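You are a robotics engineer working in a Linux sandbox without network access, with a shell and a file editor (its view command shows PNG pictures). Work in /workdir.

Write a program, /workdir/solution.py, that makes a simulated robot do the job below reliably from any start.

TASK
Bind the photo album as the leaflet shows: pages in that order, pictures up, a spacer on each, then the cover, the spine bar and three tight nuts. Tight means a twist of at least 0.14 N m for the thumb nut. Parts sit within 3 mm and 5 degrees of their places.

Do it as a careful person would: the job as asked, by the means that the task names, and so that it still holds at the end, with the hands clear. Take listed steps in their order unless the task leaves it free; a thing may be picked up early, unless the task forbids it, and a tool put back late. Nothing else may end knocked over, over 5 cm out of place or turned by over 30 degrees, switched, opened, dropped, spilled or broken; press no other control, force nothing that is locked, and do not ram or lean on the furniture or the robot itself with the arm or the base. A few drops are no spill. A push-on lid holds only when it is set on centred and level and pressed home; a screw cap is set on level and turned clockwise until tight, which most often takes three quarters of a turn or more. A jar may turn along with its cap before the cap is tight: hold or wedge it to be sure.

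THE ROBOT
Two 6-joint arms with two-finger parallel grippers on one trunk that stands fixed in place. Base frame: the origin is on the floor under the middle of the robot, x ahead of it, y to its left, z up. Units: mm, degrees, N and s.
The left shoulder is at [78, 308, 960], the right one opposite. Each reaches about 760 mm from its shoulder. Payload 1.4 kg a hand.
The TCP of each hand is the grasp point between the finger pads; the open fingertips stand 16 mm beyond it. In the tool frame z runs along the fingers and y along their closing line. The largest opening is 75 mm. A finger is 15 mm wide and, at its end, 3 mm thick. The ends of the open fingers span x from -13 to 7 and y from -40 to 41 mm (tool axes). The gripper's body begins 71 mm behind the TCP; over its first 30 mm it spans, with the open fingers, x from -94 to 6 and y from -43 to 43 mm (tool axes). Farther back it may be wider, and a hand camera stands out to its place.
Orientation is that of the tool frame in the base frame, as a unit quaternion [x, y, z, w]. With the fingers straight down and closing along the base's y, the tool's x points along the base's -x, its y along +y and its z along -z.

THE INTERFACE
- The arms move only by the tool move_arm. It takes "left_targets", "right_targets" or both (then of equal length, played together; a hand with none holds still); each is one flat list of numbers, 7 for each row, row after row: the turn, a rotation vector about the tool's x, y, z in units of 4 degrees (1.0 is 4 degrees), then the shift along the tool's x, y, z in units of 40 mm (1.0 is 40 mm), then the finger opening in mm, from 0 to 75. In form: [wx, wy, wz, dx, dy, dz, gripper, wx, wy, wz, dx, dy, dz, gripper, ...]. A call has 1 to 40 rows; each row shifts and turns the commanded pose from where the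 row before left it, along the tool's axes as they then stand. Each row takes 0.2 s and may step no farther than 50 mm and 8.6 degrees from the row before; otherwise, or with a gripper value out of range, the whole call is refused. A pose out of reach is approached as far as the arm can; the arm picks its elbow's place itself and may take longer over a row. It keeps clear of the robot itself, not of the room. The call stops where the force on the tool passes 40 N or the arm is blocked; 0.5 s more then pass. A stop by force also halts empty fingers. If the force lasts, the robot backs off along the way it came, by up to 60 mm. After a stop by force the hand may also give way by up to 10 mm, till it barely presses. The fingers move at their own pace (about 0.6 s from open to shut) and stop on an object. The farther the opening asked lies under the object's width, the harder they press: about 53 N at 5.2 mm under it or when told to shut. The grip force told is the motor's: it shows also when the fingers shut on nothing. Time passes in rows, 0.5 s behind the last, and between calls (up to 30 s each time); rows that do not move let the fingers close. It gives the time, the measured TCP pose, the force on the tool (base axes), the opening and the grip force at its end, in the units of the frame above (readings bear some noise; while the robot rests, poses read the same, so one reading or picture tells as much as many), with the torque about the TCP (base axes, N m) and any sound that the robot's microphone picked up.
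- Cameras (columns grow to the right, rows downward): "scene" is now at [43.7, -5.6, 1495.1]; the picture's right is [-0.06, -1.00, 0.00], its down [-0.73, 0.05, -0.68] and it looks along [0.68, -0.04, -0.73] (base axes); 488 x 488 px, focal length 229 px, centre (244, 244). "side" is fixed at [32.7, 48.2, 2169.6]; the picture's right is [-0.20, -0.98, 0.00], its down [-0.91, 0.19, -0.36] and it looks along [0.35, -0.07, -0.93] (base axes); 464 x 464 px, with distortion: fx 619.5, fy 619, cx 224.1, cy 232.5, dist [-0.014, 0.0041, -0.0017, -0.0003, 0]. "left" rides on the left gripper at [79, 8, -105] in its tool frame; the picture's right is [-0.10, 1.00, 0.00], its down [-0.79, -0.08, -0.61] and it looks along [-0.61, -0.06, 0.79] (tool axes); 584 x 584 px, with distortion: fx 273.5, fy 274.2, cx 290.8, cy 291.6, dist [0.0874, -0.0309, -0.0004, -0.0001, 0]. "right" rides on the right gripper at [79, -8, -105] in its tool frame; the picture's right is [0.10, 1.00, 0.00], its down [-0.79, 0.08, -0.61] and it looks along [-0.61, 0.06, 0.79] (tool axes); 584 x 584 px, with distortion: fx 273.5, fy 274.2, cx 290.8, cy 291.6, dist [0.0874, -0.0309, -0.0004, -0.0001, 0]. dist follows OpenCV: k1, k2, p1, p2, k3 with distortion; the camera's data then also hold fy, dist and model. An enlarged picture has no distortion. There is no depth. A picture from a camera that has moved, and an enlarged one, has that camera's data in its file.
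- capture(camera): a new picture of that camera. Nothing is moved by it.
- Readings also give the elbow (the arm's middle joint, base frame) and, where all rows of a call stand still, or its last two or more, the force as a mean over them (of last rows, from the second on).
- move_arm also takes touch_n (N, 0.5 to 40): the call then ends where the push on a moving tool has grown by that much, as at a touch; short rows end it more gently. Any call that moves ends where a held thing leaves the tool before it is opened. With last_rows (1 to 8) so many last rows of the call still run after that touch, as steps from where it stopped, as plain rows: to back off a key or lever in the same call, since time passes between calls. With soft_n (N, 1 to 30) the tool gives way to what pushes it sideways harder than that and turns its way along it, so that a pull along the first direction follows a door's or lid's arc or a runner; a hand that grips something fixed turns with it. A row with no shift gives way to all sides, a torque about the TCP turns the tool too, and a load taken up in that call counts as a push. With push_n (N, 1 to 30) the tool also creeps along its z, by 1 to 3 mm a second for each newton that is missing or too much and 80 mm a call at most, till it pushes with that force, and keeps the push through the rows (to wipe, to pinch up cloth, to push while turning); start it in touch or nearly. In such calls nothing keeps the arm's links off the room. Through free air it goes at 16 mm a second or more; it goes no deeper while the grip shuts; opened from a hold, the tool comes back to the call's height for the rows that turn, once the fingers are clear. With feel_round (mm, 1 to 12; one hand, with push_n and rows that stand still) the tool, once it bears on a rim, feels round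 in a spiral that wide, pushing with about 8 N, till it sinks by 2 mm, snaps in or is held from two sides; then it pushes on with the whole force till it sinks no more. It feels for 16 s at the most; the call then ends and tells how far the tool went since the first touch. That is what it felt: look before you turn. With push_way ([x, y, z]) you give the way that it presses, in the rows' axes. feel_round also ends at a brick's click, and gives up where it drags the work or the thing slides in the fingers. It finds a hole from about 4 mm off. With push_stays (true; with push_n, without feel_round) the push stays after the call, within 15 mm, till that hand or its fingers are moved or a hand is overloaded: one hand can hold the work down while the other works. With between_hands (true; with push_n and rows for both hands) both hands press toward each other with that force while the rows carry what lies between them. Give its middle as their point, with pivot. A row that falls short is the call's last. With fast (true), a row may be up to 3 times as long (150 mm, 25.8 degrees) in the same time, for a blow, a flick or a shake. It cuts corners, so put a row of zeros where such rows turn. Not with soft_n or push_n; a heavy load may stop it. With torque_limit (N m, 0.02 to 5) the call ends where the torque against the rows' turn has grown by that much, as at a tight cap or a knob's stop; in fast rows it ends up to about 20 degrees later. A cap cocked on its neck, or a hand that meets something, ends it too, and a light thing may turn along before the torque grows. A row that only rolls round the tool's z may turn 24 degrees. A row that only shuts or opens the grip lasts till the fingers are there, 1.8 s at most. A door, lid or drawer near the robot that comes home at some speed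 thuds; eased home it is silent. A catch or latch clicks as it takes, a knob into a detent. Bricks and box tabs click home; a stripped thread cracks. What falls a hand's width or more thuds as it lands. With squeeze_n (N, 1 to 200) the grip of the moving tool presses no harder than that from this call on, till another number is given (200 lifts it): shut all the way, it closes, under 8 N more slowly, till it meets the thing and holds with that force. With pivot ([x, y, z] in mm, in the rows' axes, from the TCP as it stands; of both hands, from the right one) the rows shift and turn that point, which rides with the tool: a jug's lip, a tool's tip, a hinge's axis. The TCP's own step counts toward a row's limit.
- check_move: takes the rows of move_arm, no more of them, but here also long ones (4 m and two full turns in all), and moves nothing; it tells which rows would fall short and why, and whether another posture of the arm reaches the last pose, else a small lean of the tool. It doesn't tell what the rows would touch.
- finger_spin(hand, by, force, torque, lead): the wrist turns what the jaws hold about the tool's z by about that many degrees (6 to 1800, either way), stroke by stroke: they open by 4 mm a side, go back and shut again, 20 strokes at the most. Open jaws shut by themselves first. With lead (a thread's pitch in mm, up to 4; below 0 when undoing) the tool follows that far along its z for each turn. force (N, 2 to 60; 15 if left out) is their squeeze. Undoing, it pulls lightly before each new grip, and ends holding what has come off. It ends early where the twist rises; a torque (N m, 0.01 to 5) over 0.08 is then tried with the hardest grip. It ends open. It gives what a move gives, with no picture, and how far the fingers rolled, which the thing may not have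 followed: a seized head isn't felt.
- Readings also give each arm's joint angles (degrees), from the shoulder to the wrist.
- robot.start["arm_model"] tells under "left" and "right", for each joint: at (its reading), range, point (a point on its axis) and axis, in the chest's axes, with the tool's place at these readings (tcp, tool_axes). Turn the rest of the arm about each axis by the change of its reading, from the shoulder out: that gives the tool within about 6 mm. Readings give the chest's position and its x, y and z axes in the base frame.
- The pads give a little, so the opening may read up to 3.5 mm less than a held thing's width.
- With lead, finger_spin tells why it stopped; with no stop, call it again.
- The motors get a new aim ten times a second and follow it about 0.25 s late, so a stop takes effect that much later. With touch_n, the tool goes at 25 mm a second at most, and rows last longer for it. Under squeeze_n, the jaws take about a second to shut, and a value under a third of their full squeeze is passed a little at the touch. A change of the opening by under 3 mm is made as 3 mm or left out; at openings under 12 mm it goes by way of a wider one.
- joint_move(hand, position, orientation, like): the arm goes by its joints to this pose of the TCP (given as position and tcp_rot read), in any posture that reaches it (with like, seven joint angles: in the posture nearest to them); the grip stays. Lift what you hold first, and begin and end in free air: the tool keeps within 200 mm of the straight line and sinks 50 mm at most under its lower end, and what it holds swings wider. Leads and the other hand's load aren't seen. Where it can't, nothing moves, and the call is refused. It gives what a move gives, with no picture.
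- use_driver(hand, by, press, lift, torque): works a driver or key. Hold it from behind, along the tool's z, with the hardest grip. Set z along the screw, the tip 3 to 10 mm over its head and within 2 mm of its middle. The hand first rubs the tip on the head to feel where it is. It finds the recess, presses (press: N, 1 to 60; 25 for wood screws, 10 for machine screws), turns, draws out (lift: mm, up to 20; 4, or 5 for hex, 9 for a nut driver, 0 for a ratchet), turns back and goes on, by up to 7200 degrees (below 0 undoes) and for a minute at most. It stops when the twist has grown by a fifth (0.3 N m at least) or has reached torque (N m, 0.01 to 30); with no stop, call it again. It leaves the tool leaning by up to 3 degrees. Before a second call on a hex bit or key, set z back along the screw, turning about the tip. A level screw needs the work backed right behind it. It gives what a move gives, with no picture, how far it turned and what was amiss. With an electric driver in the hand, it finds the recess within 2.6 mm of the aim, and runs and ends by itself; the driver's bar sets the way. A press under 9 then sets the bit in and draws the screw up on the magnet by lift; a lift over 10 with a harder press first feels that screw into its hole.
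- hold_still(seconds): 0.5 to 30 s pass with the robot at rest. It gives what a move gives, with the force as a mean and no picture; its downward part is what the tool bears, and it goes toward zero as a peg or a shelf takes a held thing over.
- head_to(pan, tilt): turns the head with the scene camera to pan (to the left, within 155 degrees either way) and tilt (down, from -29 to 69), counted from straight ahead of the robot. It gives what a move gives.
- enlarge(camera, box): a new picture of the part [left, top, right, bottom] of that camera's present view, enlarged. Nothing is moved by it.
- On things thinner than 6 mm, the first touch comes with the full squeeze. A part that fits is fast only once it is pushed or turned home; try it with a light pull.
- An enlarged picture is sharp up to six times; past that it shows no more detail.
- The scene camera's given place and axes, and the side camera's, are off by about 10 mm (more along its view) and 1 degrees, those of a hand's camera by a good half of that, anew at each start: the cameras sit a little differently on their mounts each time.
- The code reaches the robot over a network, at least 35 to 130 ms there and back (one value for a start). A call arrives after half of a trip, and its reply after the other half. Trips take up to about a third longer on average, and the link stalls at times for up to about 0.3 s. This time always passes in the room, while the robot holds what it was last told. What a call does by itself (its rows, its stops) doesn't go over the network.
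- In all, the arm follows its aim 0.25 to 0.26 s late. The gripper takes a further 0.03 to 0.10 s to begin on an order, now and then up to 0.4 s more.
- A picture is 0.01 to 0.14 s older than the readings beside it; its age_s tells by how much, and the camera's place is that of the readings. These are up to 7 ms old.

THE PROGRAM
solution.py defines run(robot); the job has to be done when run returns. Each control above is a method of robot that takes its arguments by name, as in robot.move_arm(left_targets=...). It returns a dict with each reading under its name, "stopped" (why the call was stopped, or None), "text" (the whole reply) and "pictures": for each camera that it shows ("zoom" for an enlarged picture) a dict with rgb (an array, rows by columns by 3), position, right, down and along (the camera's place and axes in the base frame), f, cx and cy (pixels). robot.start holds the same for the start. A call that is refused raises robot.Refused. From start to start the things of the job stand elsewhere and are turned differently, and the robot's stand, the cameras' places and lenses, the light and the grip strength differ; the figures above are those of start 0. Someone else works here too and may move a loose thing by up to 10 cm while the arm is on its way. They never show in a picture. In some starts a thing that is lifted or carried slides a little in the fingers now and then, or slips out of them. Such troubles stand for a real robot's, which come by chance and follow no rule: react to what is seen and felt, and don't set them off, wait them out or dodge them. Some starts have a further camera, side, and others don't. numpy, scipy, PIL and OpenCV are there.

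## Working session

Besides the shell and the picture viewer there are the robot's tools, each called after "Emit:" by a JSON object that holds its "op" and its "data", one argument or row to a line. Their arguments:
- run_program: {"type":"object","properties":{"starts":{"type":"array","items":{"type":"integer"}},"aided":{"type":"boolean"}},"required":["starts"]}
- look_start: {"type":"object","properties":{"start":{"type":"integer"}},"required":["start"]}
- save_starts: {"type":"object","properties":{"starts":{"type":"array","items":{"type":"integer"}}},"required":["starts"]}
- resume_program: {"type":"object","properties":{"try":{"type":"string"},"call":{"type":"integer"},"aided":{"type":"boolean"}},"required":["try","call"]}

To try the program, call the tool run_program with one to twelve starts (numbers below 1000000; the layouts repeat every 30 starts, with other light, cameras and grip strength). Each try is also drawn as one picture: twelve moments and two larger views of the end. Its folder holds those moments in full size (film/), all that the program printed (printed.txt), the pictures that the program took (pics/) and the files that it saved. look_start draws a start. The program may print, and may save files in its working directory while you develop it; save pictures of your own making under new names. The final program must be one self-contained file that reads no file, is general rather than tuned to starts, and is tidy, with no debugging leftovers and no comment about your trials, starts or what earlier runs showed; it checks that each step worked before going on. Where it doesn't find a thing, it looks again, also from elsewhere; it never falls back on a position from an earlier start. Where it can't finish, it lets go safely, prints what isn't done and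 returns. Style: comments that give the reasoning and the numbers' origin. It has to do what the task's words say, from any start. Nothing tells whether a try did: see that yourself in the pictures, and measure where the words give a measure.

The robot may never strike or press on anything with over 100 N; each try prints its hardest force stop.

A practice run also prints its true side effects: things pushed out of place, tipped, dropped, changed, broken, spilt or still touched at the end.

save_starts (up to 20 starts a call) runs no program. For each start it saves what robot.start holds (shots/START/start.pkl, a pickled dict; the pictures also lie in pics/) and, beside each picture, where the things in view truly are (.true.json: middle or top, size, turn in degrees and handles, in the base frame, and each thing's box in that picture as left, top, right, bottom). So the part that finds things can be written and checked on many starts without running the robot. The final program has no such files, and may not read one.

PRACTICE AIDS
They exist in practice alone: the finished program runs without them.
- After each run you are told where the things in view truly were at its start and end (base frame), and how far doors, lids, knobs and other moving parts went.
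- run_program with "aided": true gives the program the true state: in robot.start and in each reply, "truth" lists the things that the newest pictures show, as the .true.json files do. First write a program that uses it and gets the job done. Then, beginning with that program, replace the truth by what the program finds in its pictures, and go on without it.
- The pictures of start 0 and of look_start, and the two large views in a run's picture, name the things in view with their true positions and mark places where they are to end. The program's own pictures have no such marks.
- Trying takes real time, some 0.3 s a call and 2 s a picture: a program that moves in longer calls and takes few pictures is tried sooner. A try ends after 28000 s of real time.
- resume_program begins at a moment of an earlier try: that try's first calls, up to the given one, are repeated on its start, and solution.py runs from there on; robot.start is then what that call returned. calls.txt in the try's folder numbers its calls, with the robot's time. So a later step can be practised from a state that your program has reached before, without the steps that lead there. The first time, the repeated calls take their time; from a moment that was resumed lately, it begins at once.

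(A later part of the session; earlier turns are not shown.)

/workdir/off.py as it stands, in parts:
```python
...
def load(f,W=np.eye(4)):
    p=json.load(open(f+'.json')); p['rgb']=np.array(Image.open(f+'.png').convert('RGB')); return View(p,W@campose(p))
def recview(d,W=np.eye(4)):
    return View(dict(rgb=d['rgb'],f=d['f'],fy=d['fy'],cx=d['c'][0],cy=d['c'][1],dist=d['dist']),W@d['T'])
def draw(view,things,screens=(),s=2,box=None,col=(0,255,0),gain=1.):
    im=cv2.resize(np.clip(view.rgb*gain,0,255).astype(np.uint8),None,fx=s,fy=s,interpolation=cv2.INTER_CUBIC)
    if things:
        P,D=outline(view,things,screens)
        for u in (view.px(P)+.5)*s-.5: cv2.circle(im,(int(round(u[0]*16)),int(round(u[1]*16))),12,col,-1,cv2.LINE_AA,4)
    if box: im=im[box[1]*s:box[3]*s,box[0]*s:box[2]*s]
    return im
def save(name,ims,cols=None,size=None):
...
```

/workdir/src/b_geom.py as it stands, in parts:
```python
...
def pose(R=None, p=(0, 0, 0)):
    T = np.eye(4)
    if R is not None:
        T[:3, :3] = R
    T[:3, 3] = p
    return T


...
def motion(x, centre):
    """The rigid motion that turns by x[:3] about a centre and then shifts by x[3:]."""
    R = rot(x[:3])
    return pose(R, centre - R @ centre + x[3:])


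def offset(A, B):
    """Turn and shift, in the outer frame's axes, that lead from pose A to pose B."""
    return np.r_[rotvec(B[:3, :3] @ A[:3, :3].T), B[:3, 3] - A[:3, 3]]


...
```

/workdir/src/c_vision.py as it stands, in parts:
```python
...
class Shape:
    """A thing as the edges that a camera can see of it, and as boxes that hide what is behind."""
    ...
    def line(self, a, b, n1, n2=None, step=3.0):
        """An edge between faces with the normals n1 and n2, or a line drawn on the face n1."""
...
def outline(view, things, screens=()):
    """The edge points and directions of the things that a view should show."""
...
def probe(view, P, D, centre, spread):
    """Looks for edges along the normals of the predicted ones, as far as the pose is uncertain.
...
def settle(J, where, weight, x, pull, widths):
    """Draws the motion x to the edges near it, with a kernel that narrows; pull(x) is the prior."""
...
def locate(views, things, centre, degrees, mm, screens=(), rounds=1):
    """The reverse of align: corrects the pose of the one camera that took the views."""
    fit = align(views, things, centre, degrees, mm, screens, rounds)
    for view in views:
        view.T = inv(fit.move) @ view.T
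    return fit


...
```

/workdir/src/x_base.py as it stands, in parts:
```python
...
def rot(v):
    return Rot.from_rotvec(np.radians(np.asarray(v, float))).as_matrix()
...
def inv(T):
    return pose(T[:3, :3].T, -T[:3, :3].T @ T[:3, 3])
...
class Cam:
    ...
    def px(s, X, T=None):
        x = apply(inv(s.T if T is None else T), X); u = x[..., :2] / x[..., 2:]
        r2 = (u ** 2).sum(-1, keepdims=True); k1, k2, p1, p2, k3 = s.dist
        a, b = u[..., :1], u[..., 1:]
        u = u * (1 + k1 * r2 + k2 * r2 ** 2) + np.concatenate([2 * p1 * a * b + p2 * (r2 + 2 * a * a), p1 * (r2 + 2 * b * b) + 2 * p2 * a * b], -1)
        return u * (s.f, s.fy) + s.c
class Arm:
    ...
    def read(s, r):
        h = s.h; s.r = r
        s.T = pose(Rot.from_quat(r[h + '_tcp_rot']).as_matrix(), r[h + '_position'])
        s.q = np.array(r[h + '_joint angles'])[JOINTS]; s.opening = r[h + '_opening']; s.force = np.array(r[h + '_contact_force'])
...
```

```bash
cd /workdir && cat > t.py <<'E'
exec(open('off.py').read())
ims=[]
for s in (6,):
    r=pickle.load(open(f'runs/009_start{s}/rec.pkl','rb')); sh=r['shots']
    ims+=[np.clip(255*(d['rgb']/255.)**.6,0,255).astype(np.uint8) for d in sh if d['tag']=='fing']
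    print([d['opening'] for d in sh if d['tag']=='fing'])
    ims+=[np.clip(255*(d['rgb']/255.)**.6,0,255).astype(np.uint8) for d in sh if d['tag']=='shand']
save('m',ims,4,480)
E
python t.py
```

```text
[74.9, 49.9, 25.0, 0.0, 74.9, 49.9, 25.0, 0.0]
```

View /workdir/v/m.png

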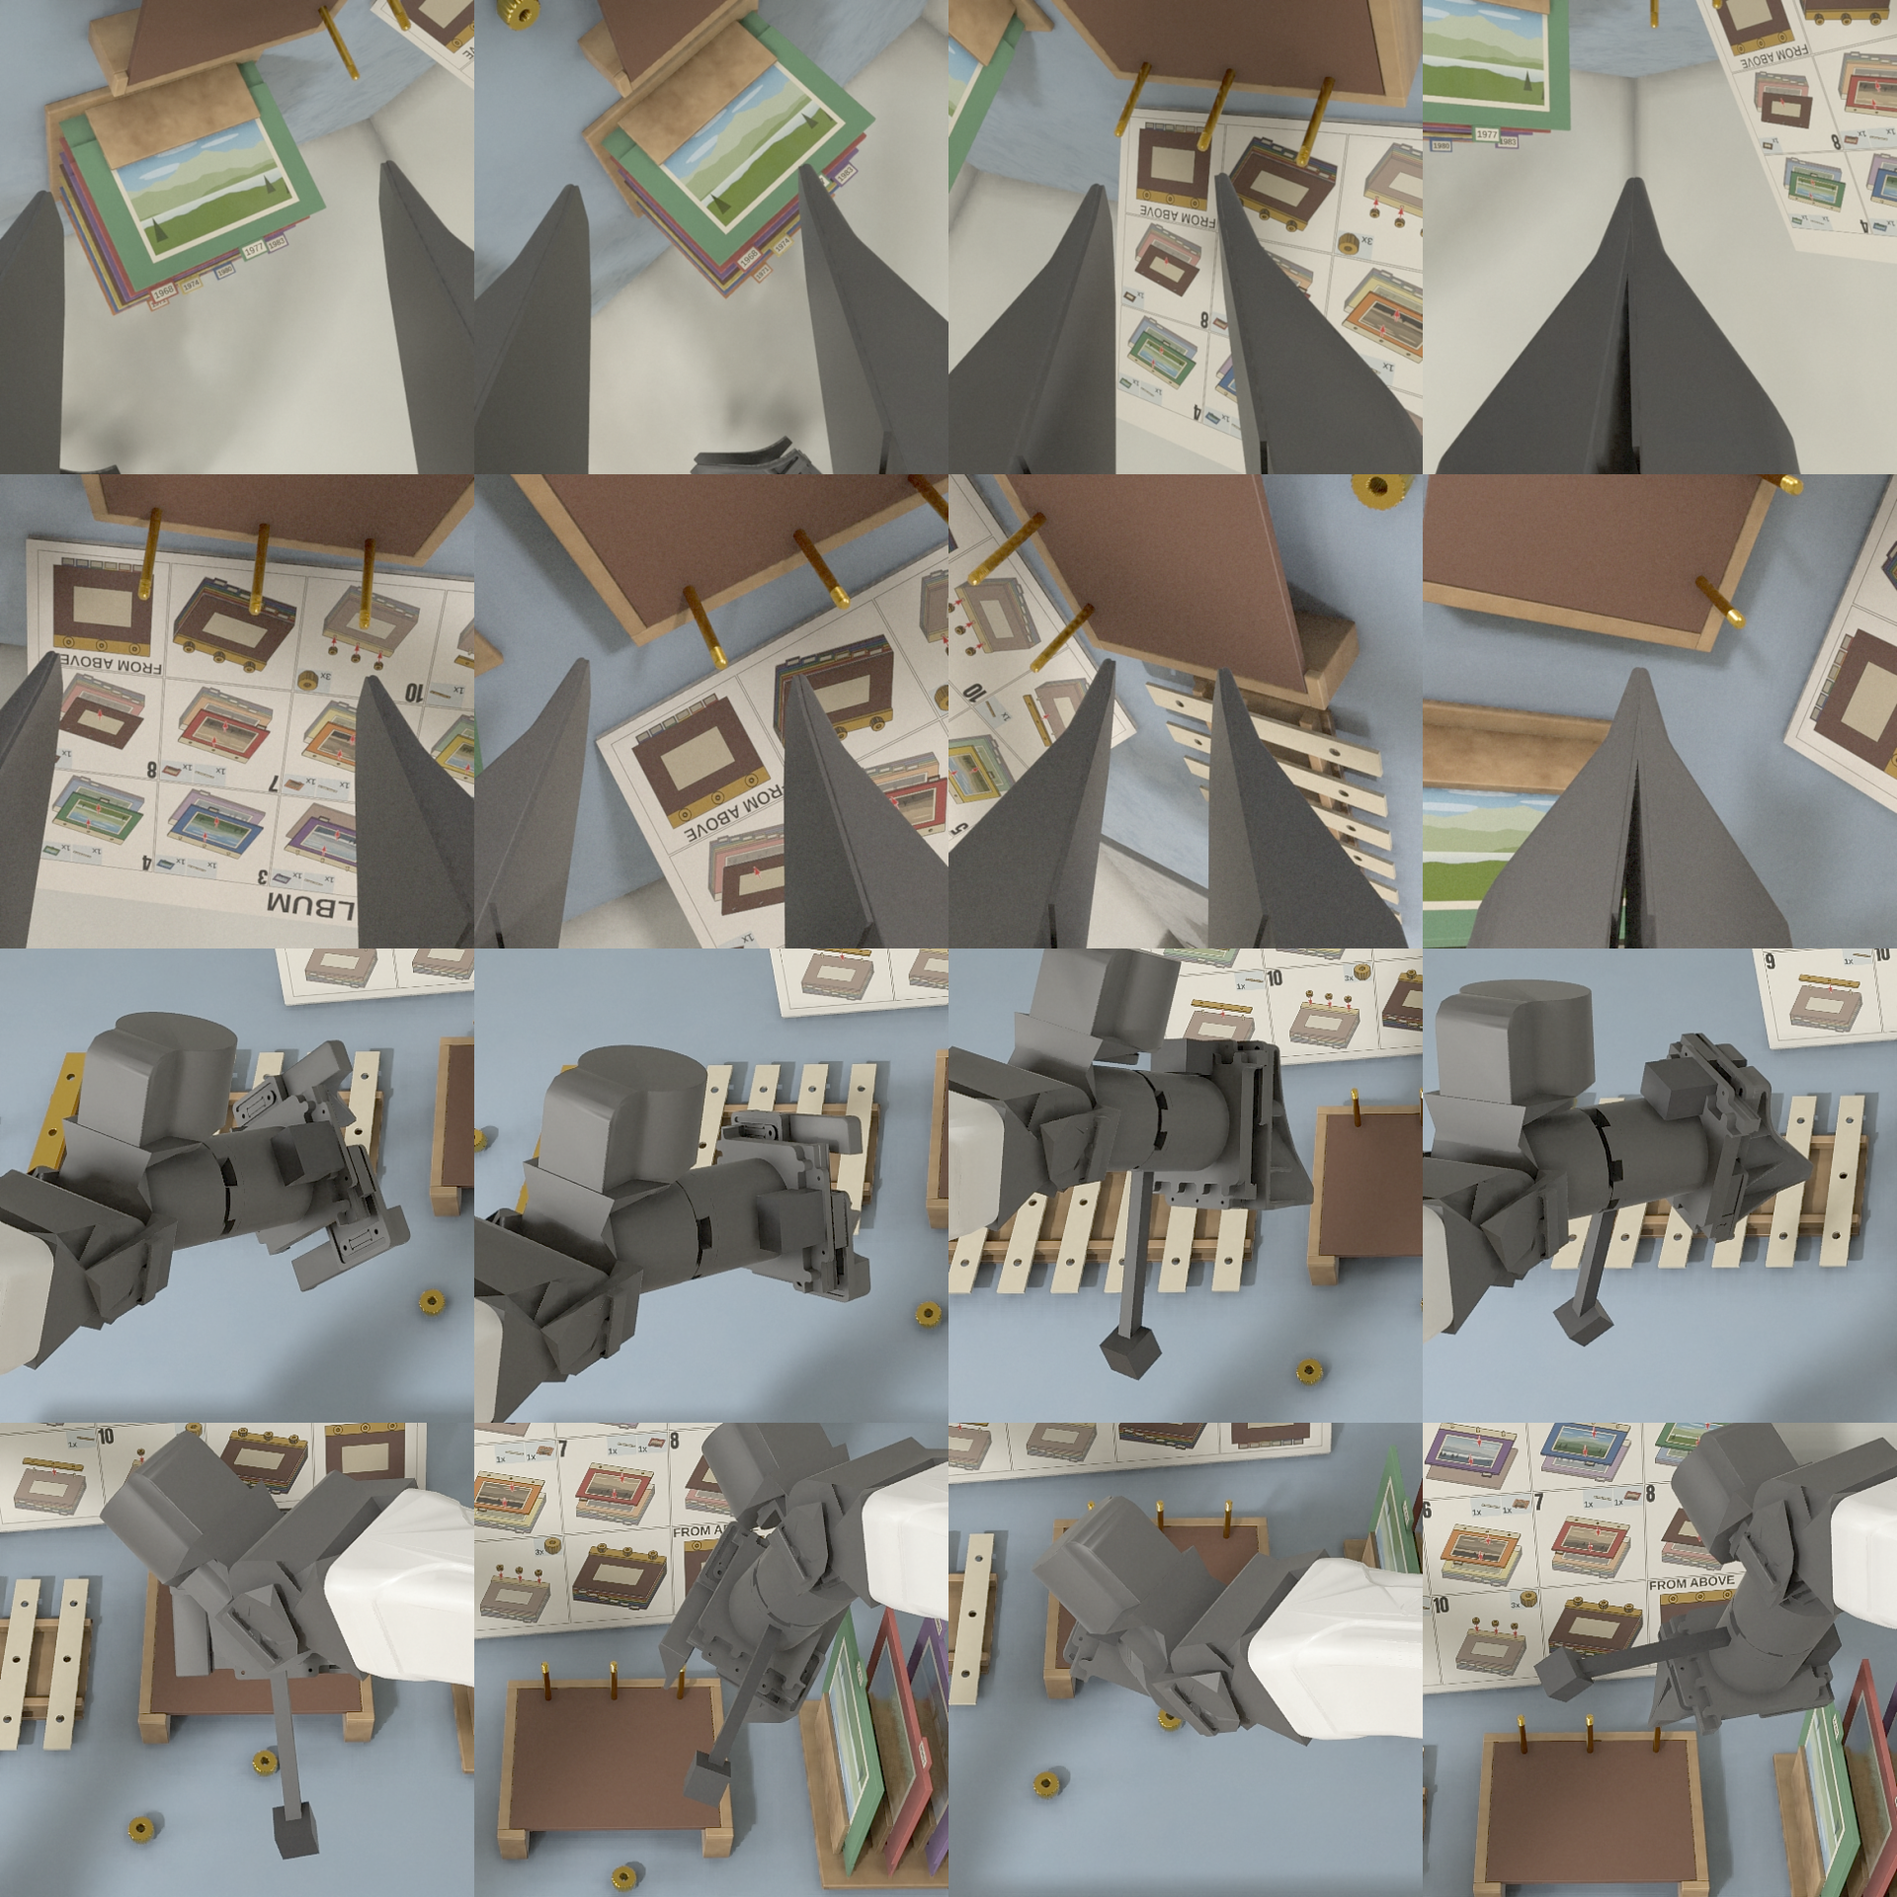

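```bash
cd /workdir && cat > t.py <<'E'
exec(open('off.py').read())
NOM={'left':pose(rot((-28.5,-31.35,91.75)),(79.2,7.6,-105)),'right':pose(rot((-30.65,-27.7,81.03)),(79.2,-7.6,-104.7))}
r=pickle.load(open(f'runs/009_start6/rec.pkl','rb')); sh=r['shots']
F=[d for d in sh if d['tag']=='fing']
k=584/480
def tri(obs):
    A=np.zeros((3,3)); b=np.zeros(3)
    for i,s,u in obs:
        d=F[i]; v=recview(d); v.T=NOM[d['side']]
        e=v.eye-(0,s*d['opening']/2,0); w=v.ray((np.array(u)%480)*k); e=e*(1,s,1); w=w*(1,s,1)
        M=np.eye(3)-np.outer(w,w); A+=M; b+=M@e
    return np.linalg.solve(A,b)
print('apex L',tri([(0,-1,(47,195)),(0,1,(392,164)),(1,-1,(579,187)),(1,1,(816,167)),(2,-1,(1112,187)),(2,1,(1238,177))]))
print('apex R',tri([(4,-1,(54,660)),(4,1,(377,684)),(5,-1,(590,667)),(5,1,(807,683)),(6,-1,(1122,668)),(6,1,(1240,677))]))
print('shoulder L',tri([(0,-1,(64,232)),(0,1,(384,205)),(1,-1,(595,222)),(1,1,(809,207))]))
print('kink L',tri([(0,1,(441,228)),(1,-1,(529,257)),(1,1,(868,237)),(2,-1,(1063,265)),(2,1,(1280,252)),(3,-1,(1624,257)),(3,1,(1685,255))]))
print('kink R',tri([(5,-1,(543,735)),(6,-1,(1083,745)),(6,1,(1280,758)),(7,-1,(1628,748)),(7,1,(1690,750))]))
ims=[]
for i in (0,2,3):
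    ims.append(np.clip(255*(F[i]['rgb']/255.)**.45,0,255).astype(np.uint8))
full=[sh[i-2] for i,d in enumerate(sh) if d['tag']=='fing']
for i in (0,1,3): ims.append(np.clip(255*(full[i]['rgb']/255.)**.45,0,255).astype(np.uint8))
save('m',ims,3)
E
python t.py
```

```text
apex L [ 25.65  -4.77 -17.1 ]
apex R [-10.61   4.93  33.7 ]
shoulder L [ 25.12 -10.18 -27.72]
kink L [ 21.88   2.19 -32.17]
kink R [ -0.36   7.62 -10.07]
```

View /workdir/v/m.png

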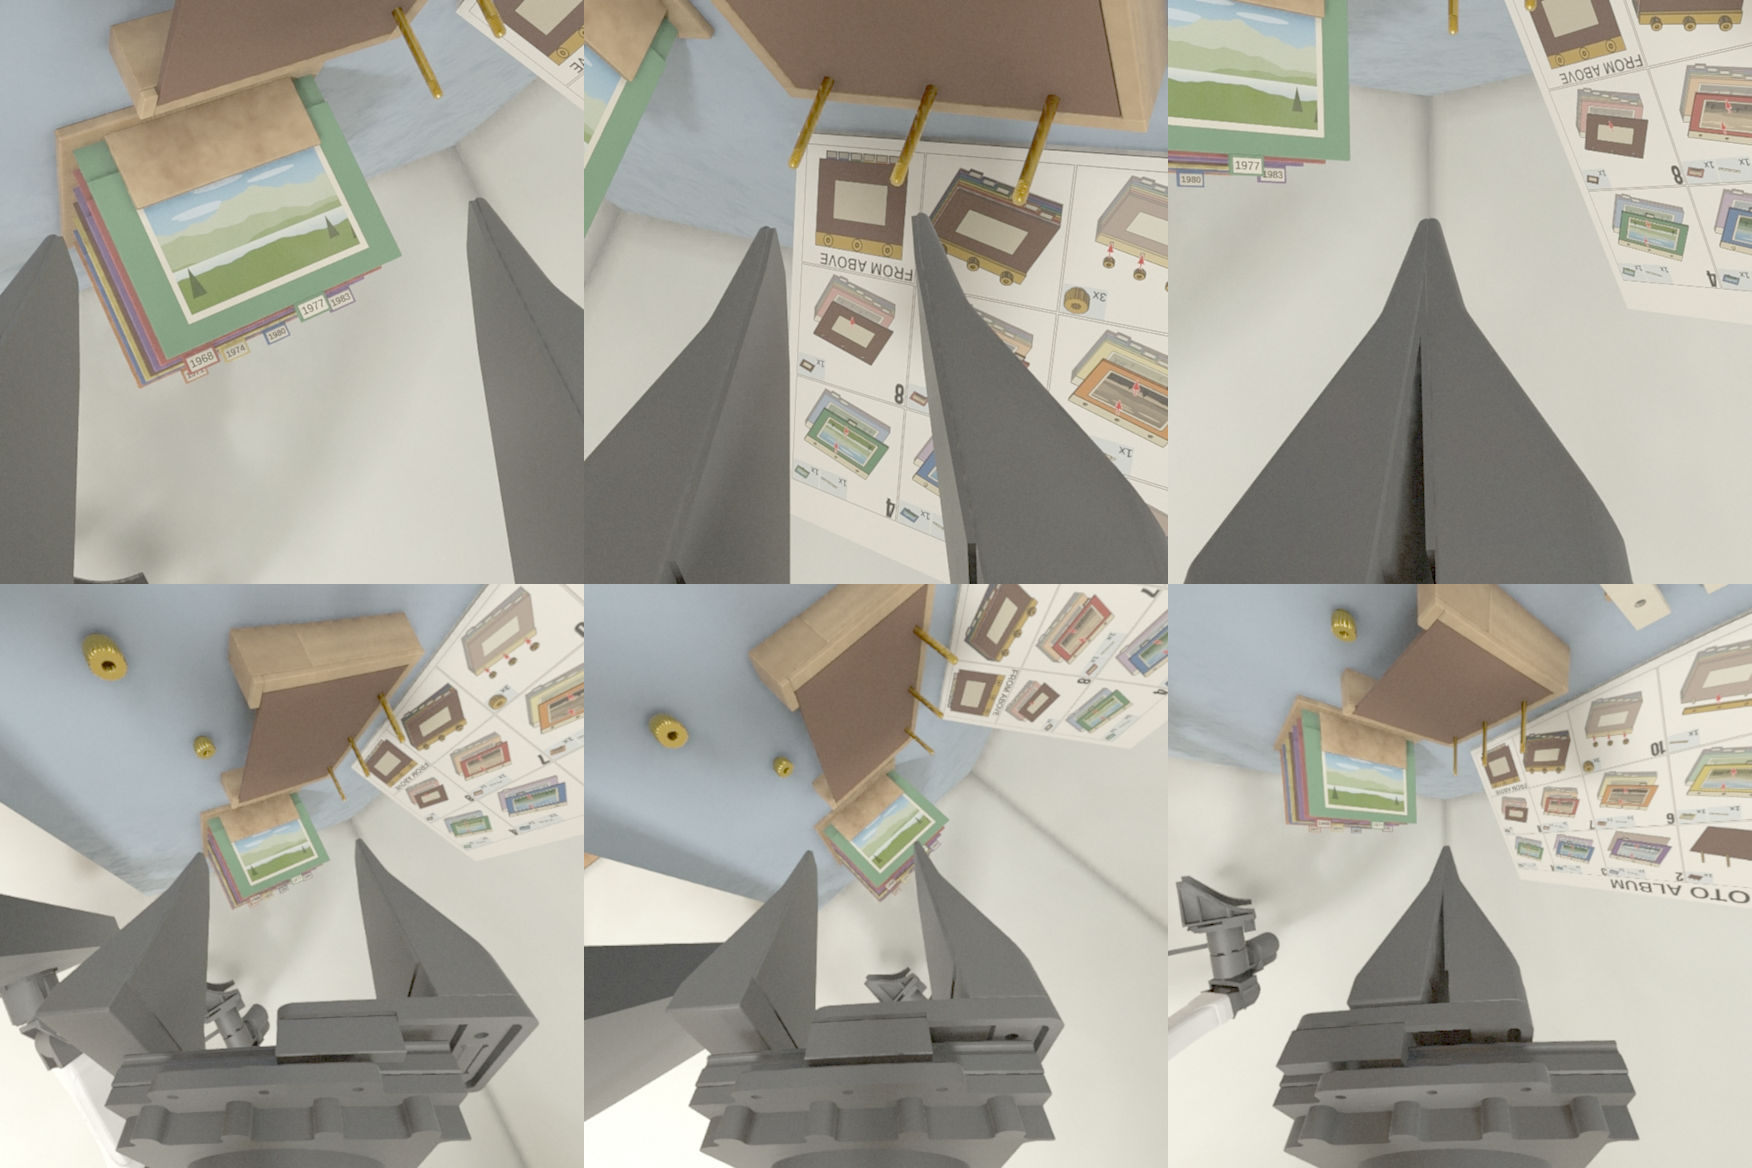

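```bash
cd /workdir && cat > t.py <<'E'
exec(open('off.py').read())
NOM={'left':pose(rot((-28.5,-31.35,91.75)),(79.2,7.6,-105)),'right':pose(rot((-30.65,-27.7,81.03)),(79.2,-7.6,-104.7))}
r=pickle.load(open(f'runs/009_start6/rec.pkl','rb')); sh=r['shots']
F=[d for d in sh if d['tag']=='fing']
k=584/480
def tri(obs):
    def res(x):
        o=[]
        for i,s,u in obs:
            d=F[i]; v=V[i]
            o+=list(v.px(np.array([x[0],x[3]+s*(x[1]+d['opening']/2),x[2]]))-(np.array(u)%480)*k)
        return o
    f=least_squares(res,[0,0,0,0]); return f.x,np.abs(f.fun).max()
V=[recview(d) for d in F]
for v,d in zip(V,F): v.T=NOM[d['side']]
print('apex L',tri([(0,-1,(47,195)),(0,1,(392,164)),(1,-1,(579,187)),(1,1,(816,167)),(2,-1,(1112,187)),(2,1,(1238,177))]))
print('apex R',tri([(4,-1,(54,660)),(4,1,(377,684)),(5,-1,(590,667)),(5,1,(807,683)),(6,-1,(1122,668)),(6,1,(1240,677))]))
print('shoulder L',tri([(0,-1,(64,232)),(0,1,(384,205)),(1,-1,(595,222)),(1,1,(809,207))]))
print('kink L',tri([(0,1,(441,228)),(1,-1,(529,257)),(1,1,(868,237)),(2,-1,(1063,265)),(2,1,(1280,252)),(3,-1,(1624,257)),(3,1,(1685,255))]))
print('kink R',tri([(5,-1,(543,735)),(6,-1,(1083,745)),(6,1,(1280,758)),(7,-1,(1628,748)),(7,1,(1690,750))]))
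for i in (0,4): print(V[i].px(np.array([[0,37.5,16],[0,-37.5,16],[0,0,0.]])),V[i].f,V[i].c)
E
python t.py
```

```text
apex L (array([ 7.92,  1.91, 11.99, -5.18]), np.float64(1.6637997456899711))
apex R (array([-1.  ,  1.73, 18.88, -3.73]), np.float64(2.3028906948682106))
shoulder L (array([-1.6 ,  0.21, 10.48, -5.24]), np.float64(2.7668941773338247))
kink L (array([  8.31,   6.94, -14.93,  -4.88]), np.float64(10.993111754020788))
kink R (array([  2.69,   6.37, -13.7 ,  -3.14]), np.float64(6.1923237302286225))
[[488.68 223.75]
 [108.33 254.98]
 [295.67 288.83]] [735.5 735.5] [295.4 296.7]
[[471.01 254.96]
 [ 90.18 223.45]
 [283.52 288.83]] [735.2 735.2] [285.4 296. ]
```

```bash
cd /workdir && cat > fb.py <<'E'
exec(open('off.py').read())
NOM={'left':pose(rot((-28.5,-31.35,91.75)),(79.2,7.6,-105)),'right':pose(rot((-30.65,-27.7,81.03)),(79.2,-7.6,-104.7))}
X,Y=np.eye(3)[:2]
L={'A':[[5,3.2,14.5],[5.3,6.6,-9],X],'B':[[5.3,8,-13],[5.3,22,-38],X],'C':[[3.5,0,16],[-3.5,0,14.8],-Y],'D':[[-7,0,13],[-60,0,-23],-Y],'E':[[5,.5,16],[5,2.5,16],X]}
L={k:[np.array(a,float),np.array(b,float),n] for k,(a,b,n) in L.items()}
def fingers(o,only=None):
    sh=Shape()
    for s in (-1,1):
        for k,(a,b,n) in L.items():
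            if only and (k,s)!=only: continue
            if n[1] and o<30: continue
            sh.line((a+(0,o/2,0))*(1,s,1),(b+(0,o/2,0))*(1,s,1),n*(1,s,1),step=.7)
    return sh
G=[]
for s in (6,17):
    sh=pickle.load(open(f'runs/009_start{s}/rec.pkl','rb'))['shots']
    for side in NOM: G.append((side,[(recview(d),d['opening']) for d in sh if d['tag']=='fing' and d['side']==side]))
for s in range(10):
    r=pickle.load(open(f'runs/008_start{s}/rec.pkl','rb'))
    G+=[('left',[(recview(r['lfing']),74.9)]),('right',[(recview(r['rfing']),74.9)])]
def fitmount(side,VO,T,first):
    for scale in ([1,.5,.1] if first else [.1]):
        sigma=np.array([.6]*3+[5]*3)
        if scale>.2 :
            v,o=VO[0]; v.T=T; f=locate([v],[(fingers(o),np.eye(4))],T[:3,3],.6,5*scale,rounds=2); T=v.T
        else:
            R=[]
            for v,o in VO:
                v.T=T; P,D=outline(v,[(fingers(o),np.eye(4))]); R.append(probe(v,P,D,T[:3,3],np.diag(sigma*.08)))
            J,w,g=map(np.vstack,zip(*R))
            x,t,H=settle(J,w,g,np.zeros(6),(np.diag(sigma**-2.),offset(NOM[side],T)),[4,3,2,1.5,1,1,1]); T=inv(motion(x,T[:3,3]))@T
    for v,o in VO: v.T=T
    return T,t.mean()
Ts=[NOM[s] for s,_ in G]
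for it in range(8):
    Q=[]
    for i,(side,VO) in enumerate(G):
        Ts[i],q=fitmount(side,VO,NOM[side] if it in(0,3) else Ts[i],it in(0,3)); Q.append(q)
    for k in L:
        R=[]
        for (side,VO),q in list(zip(G,Q))[:4]:
            for v,o in VO:
                for s in (-1,1):
                    sh=fingers(o,(k,s))
                    if not len(sh.rows): continue
                    P,D=outline(v,[(sh,np.eye(4))])
                    if not len(P): continue
                    J,w,g=probe(v,P,D,np.zeros(3),np.diag([0,0,0,1,1,1])); J=J[:,3:]*(1,s,1)
                    a,b=L[k][:2]; t=((P*(1,s,1)-(0,o/2,0)-a)@(b-a)/((b-a)@(b-a)))[:,None]
                    R.append((np.c_[J*(1-t),J*t],w,g))
        J,w,g=map(np.vstack,zip(*R))
        x,t,H=settle(J,w,g,np.zeros(6),(np.eye(6)*.3,np.zeros(6)),[8,6,4,3,2,1.5,1,1,1]); L[k][0]+=x[:3]; L[k][1]+=x[3:]
        if it==7: print(k,L[k][0],L[k][1],round(t.mean(),2))
    print(np.array(Q))
O=np.array([offset(NOM[s],T) for (s,_),T in zip(G,Ts)]); print(np.c_[O,Q]); print(O.mean(0),O.std(0))
save('m',[draw(VO[j][0],[(fingers(VO[j][1]),np.eye(4))],s=1,gain=1.5) for (side,VO),j in zip(G[:12],[0,1,2,3]+[0]*8)],4,480)
E
python fb.py
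```

```text
[0.25 0.27 0.21 0.26 0.31 0.31 0.3  0.32 0.31 0.29 0.34 0.32 0.33 0.37 0.31 0.31 0.3  0.31 0.35 0.28 0.32 0.23 0.36 0.22]
[0.45 0.44 0.27 0.47 0.5  0.49 0.56 0.42 0.5  0.44 0.52 0.53 0.46 0.5  0.5  0.43 0.47 0.42 0.51 0.35 0.51 0.35 0.54 0.23]
[0.54 0.56 0.45 0.58 0.55 0.54 0.67 0.45 0.63 0.52 0.55 0.56 0.51 0.56 0.59 0.5  0.51 0.51 0.54 0.46 0.56 0.38 0.55 0.23]
[0.61 0.63 0.6  0.65 0.63 0.62 0.73 0.55 0.7  0.62 0.62 0.62 0.6  0.68 0.67 0.58 0.63 0.56 0.62 0.57 0.67 0.42 0.68 0.63]
[0.65 0.64 0.62 0.64 0.74 0.72 0.8  0.68 0.74 0.71 0.71 0.74 0.76 0.77 0.76 0.62 0.76 0.63 0.75 0.65 0.77 0.41 0.78 0.7 ]
[0.66 0.66 0.64 0.64 0.75 0.72 0.81 0.67 0.75 0.72 0.73 0.74 0.78 0.79 0.77 0.64 0.79 0.65 0.78 0.65 0.79 0.41 0.8  0.72]
[0.67 0.67 0.65 0.66 0.76 0.72 0.81 0.68 0.75 0.73 0.72 0.73 0.78 0.79 0.77 0.65 0.79 0.65 0.79 0.66 0.79 0.42 0.81 0.73]
A [ 3.95  3.68 14.58] [ 4.81  7.31 -8.89] 0.64
B [  7.22   6.68 -13.31] [  8.58  17.22 -40.53] 0.54
C [ 3.24  0.26 19.16] [-3.89  0.22 19.14] 0.77
D [-10.18  -0.19  16.18] [-52.74   2.27 -32.47] 0.73
E [ 5.72  0.48 16.18] [ 5.56  2.48 16.29] 0.61
[0.68 0.67 0.65 0.67 0.76 0.72 0.81 0.67 0.77 0.72 0.72 0.73 0.78 0.79 0.77 0.65 0.79 0.66 0.79 0.67 0.79 0.42 0.81 0.72]
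[[ -0.59   0.19  -0.34  -5.27   3.68   7.63   0.68]
 [ -0.06   0.19   0.49   4.28   4.3   -0.22   0.67]
 [ -0.45  -0.1   -0.1    0.53  -0.21  -5.91   0.65]
 [  1.07  -0.44   0.16   3.77   1.43  -1.62   0.67]
 [ -0.38  -0.38   0.52   1.63   2.22   0.08   0.76]
 [  0.44   0.11   0.04   2.07  -2.1    2.07   0.72]
 [ -0.03   0.48  -0.59  10.59   1.8   -0.19   0.81]
 [ -0.04  -0.15   0.18  -7.54   4.4    4.1    0.67]
 [  0.06  -0.08  -0.69   3.93   1.57  -3.26   0.77]
 [  0.24   0.53   0.37  -0.61  -2.45   6.49   0.72]
 [ -0.08  -0.05  -0.05  -2.01   0.15   0.2    0.72]
 [  0.24  -0.07   0.17   1.92  -1.16   8.9    0.73]
 [ -0.15  -0.11   0.36  -5.33  -0.61  10.79   0.78]
 [  0.05  -0.06   0.13   1.    -1.84   6.95   0.79]
 [ -0.2   -0.67   0.24   2.22  -4.69  -1.92   0.77]
 [  0.11   0.18   0.35  -0.02  -0.76   2.26   0.65]
 [ -0.13   0.17   0.02  -5.39   5.11   8.07   0.79]
 [ -0.08  -0.11   0.39   4.88   4.09   0.51   0.66]
 [  0.16   0.11  -0.18 -10.86  -2.02  10.     0.79]
 [  0.83   0.17   0.16   3.11   1.56  -3.22   0.67]
 [ -0.31   0.23   0.26   0.87   5.01   3.19   0.79]
 [ -0.16  -0.27   0.1   -1.64   1.71  -3.61   0.42]
 [  0.16  -0.29  -0.01  -2.24   0.21   8.09   0.81]
 [ -0.14   0.12   0.38  13.61   1.63   1.06   0.72]]
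[ 0.02 -0.01  0.1   0.56  0.96  2.52] [0.36 0.27 0.3  5.25 2.58 4.73]
```

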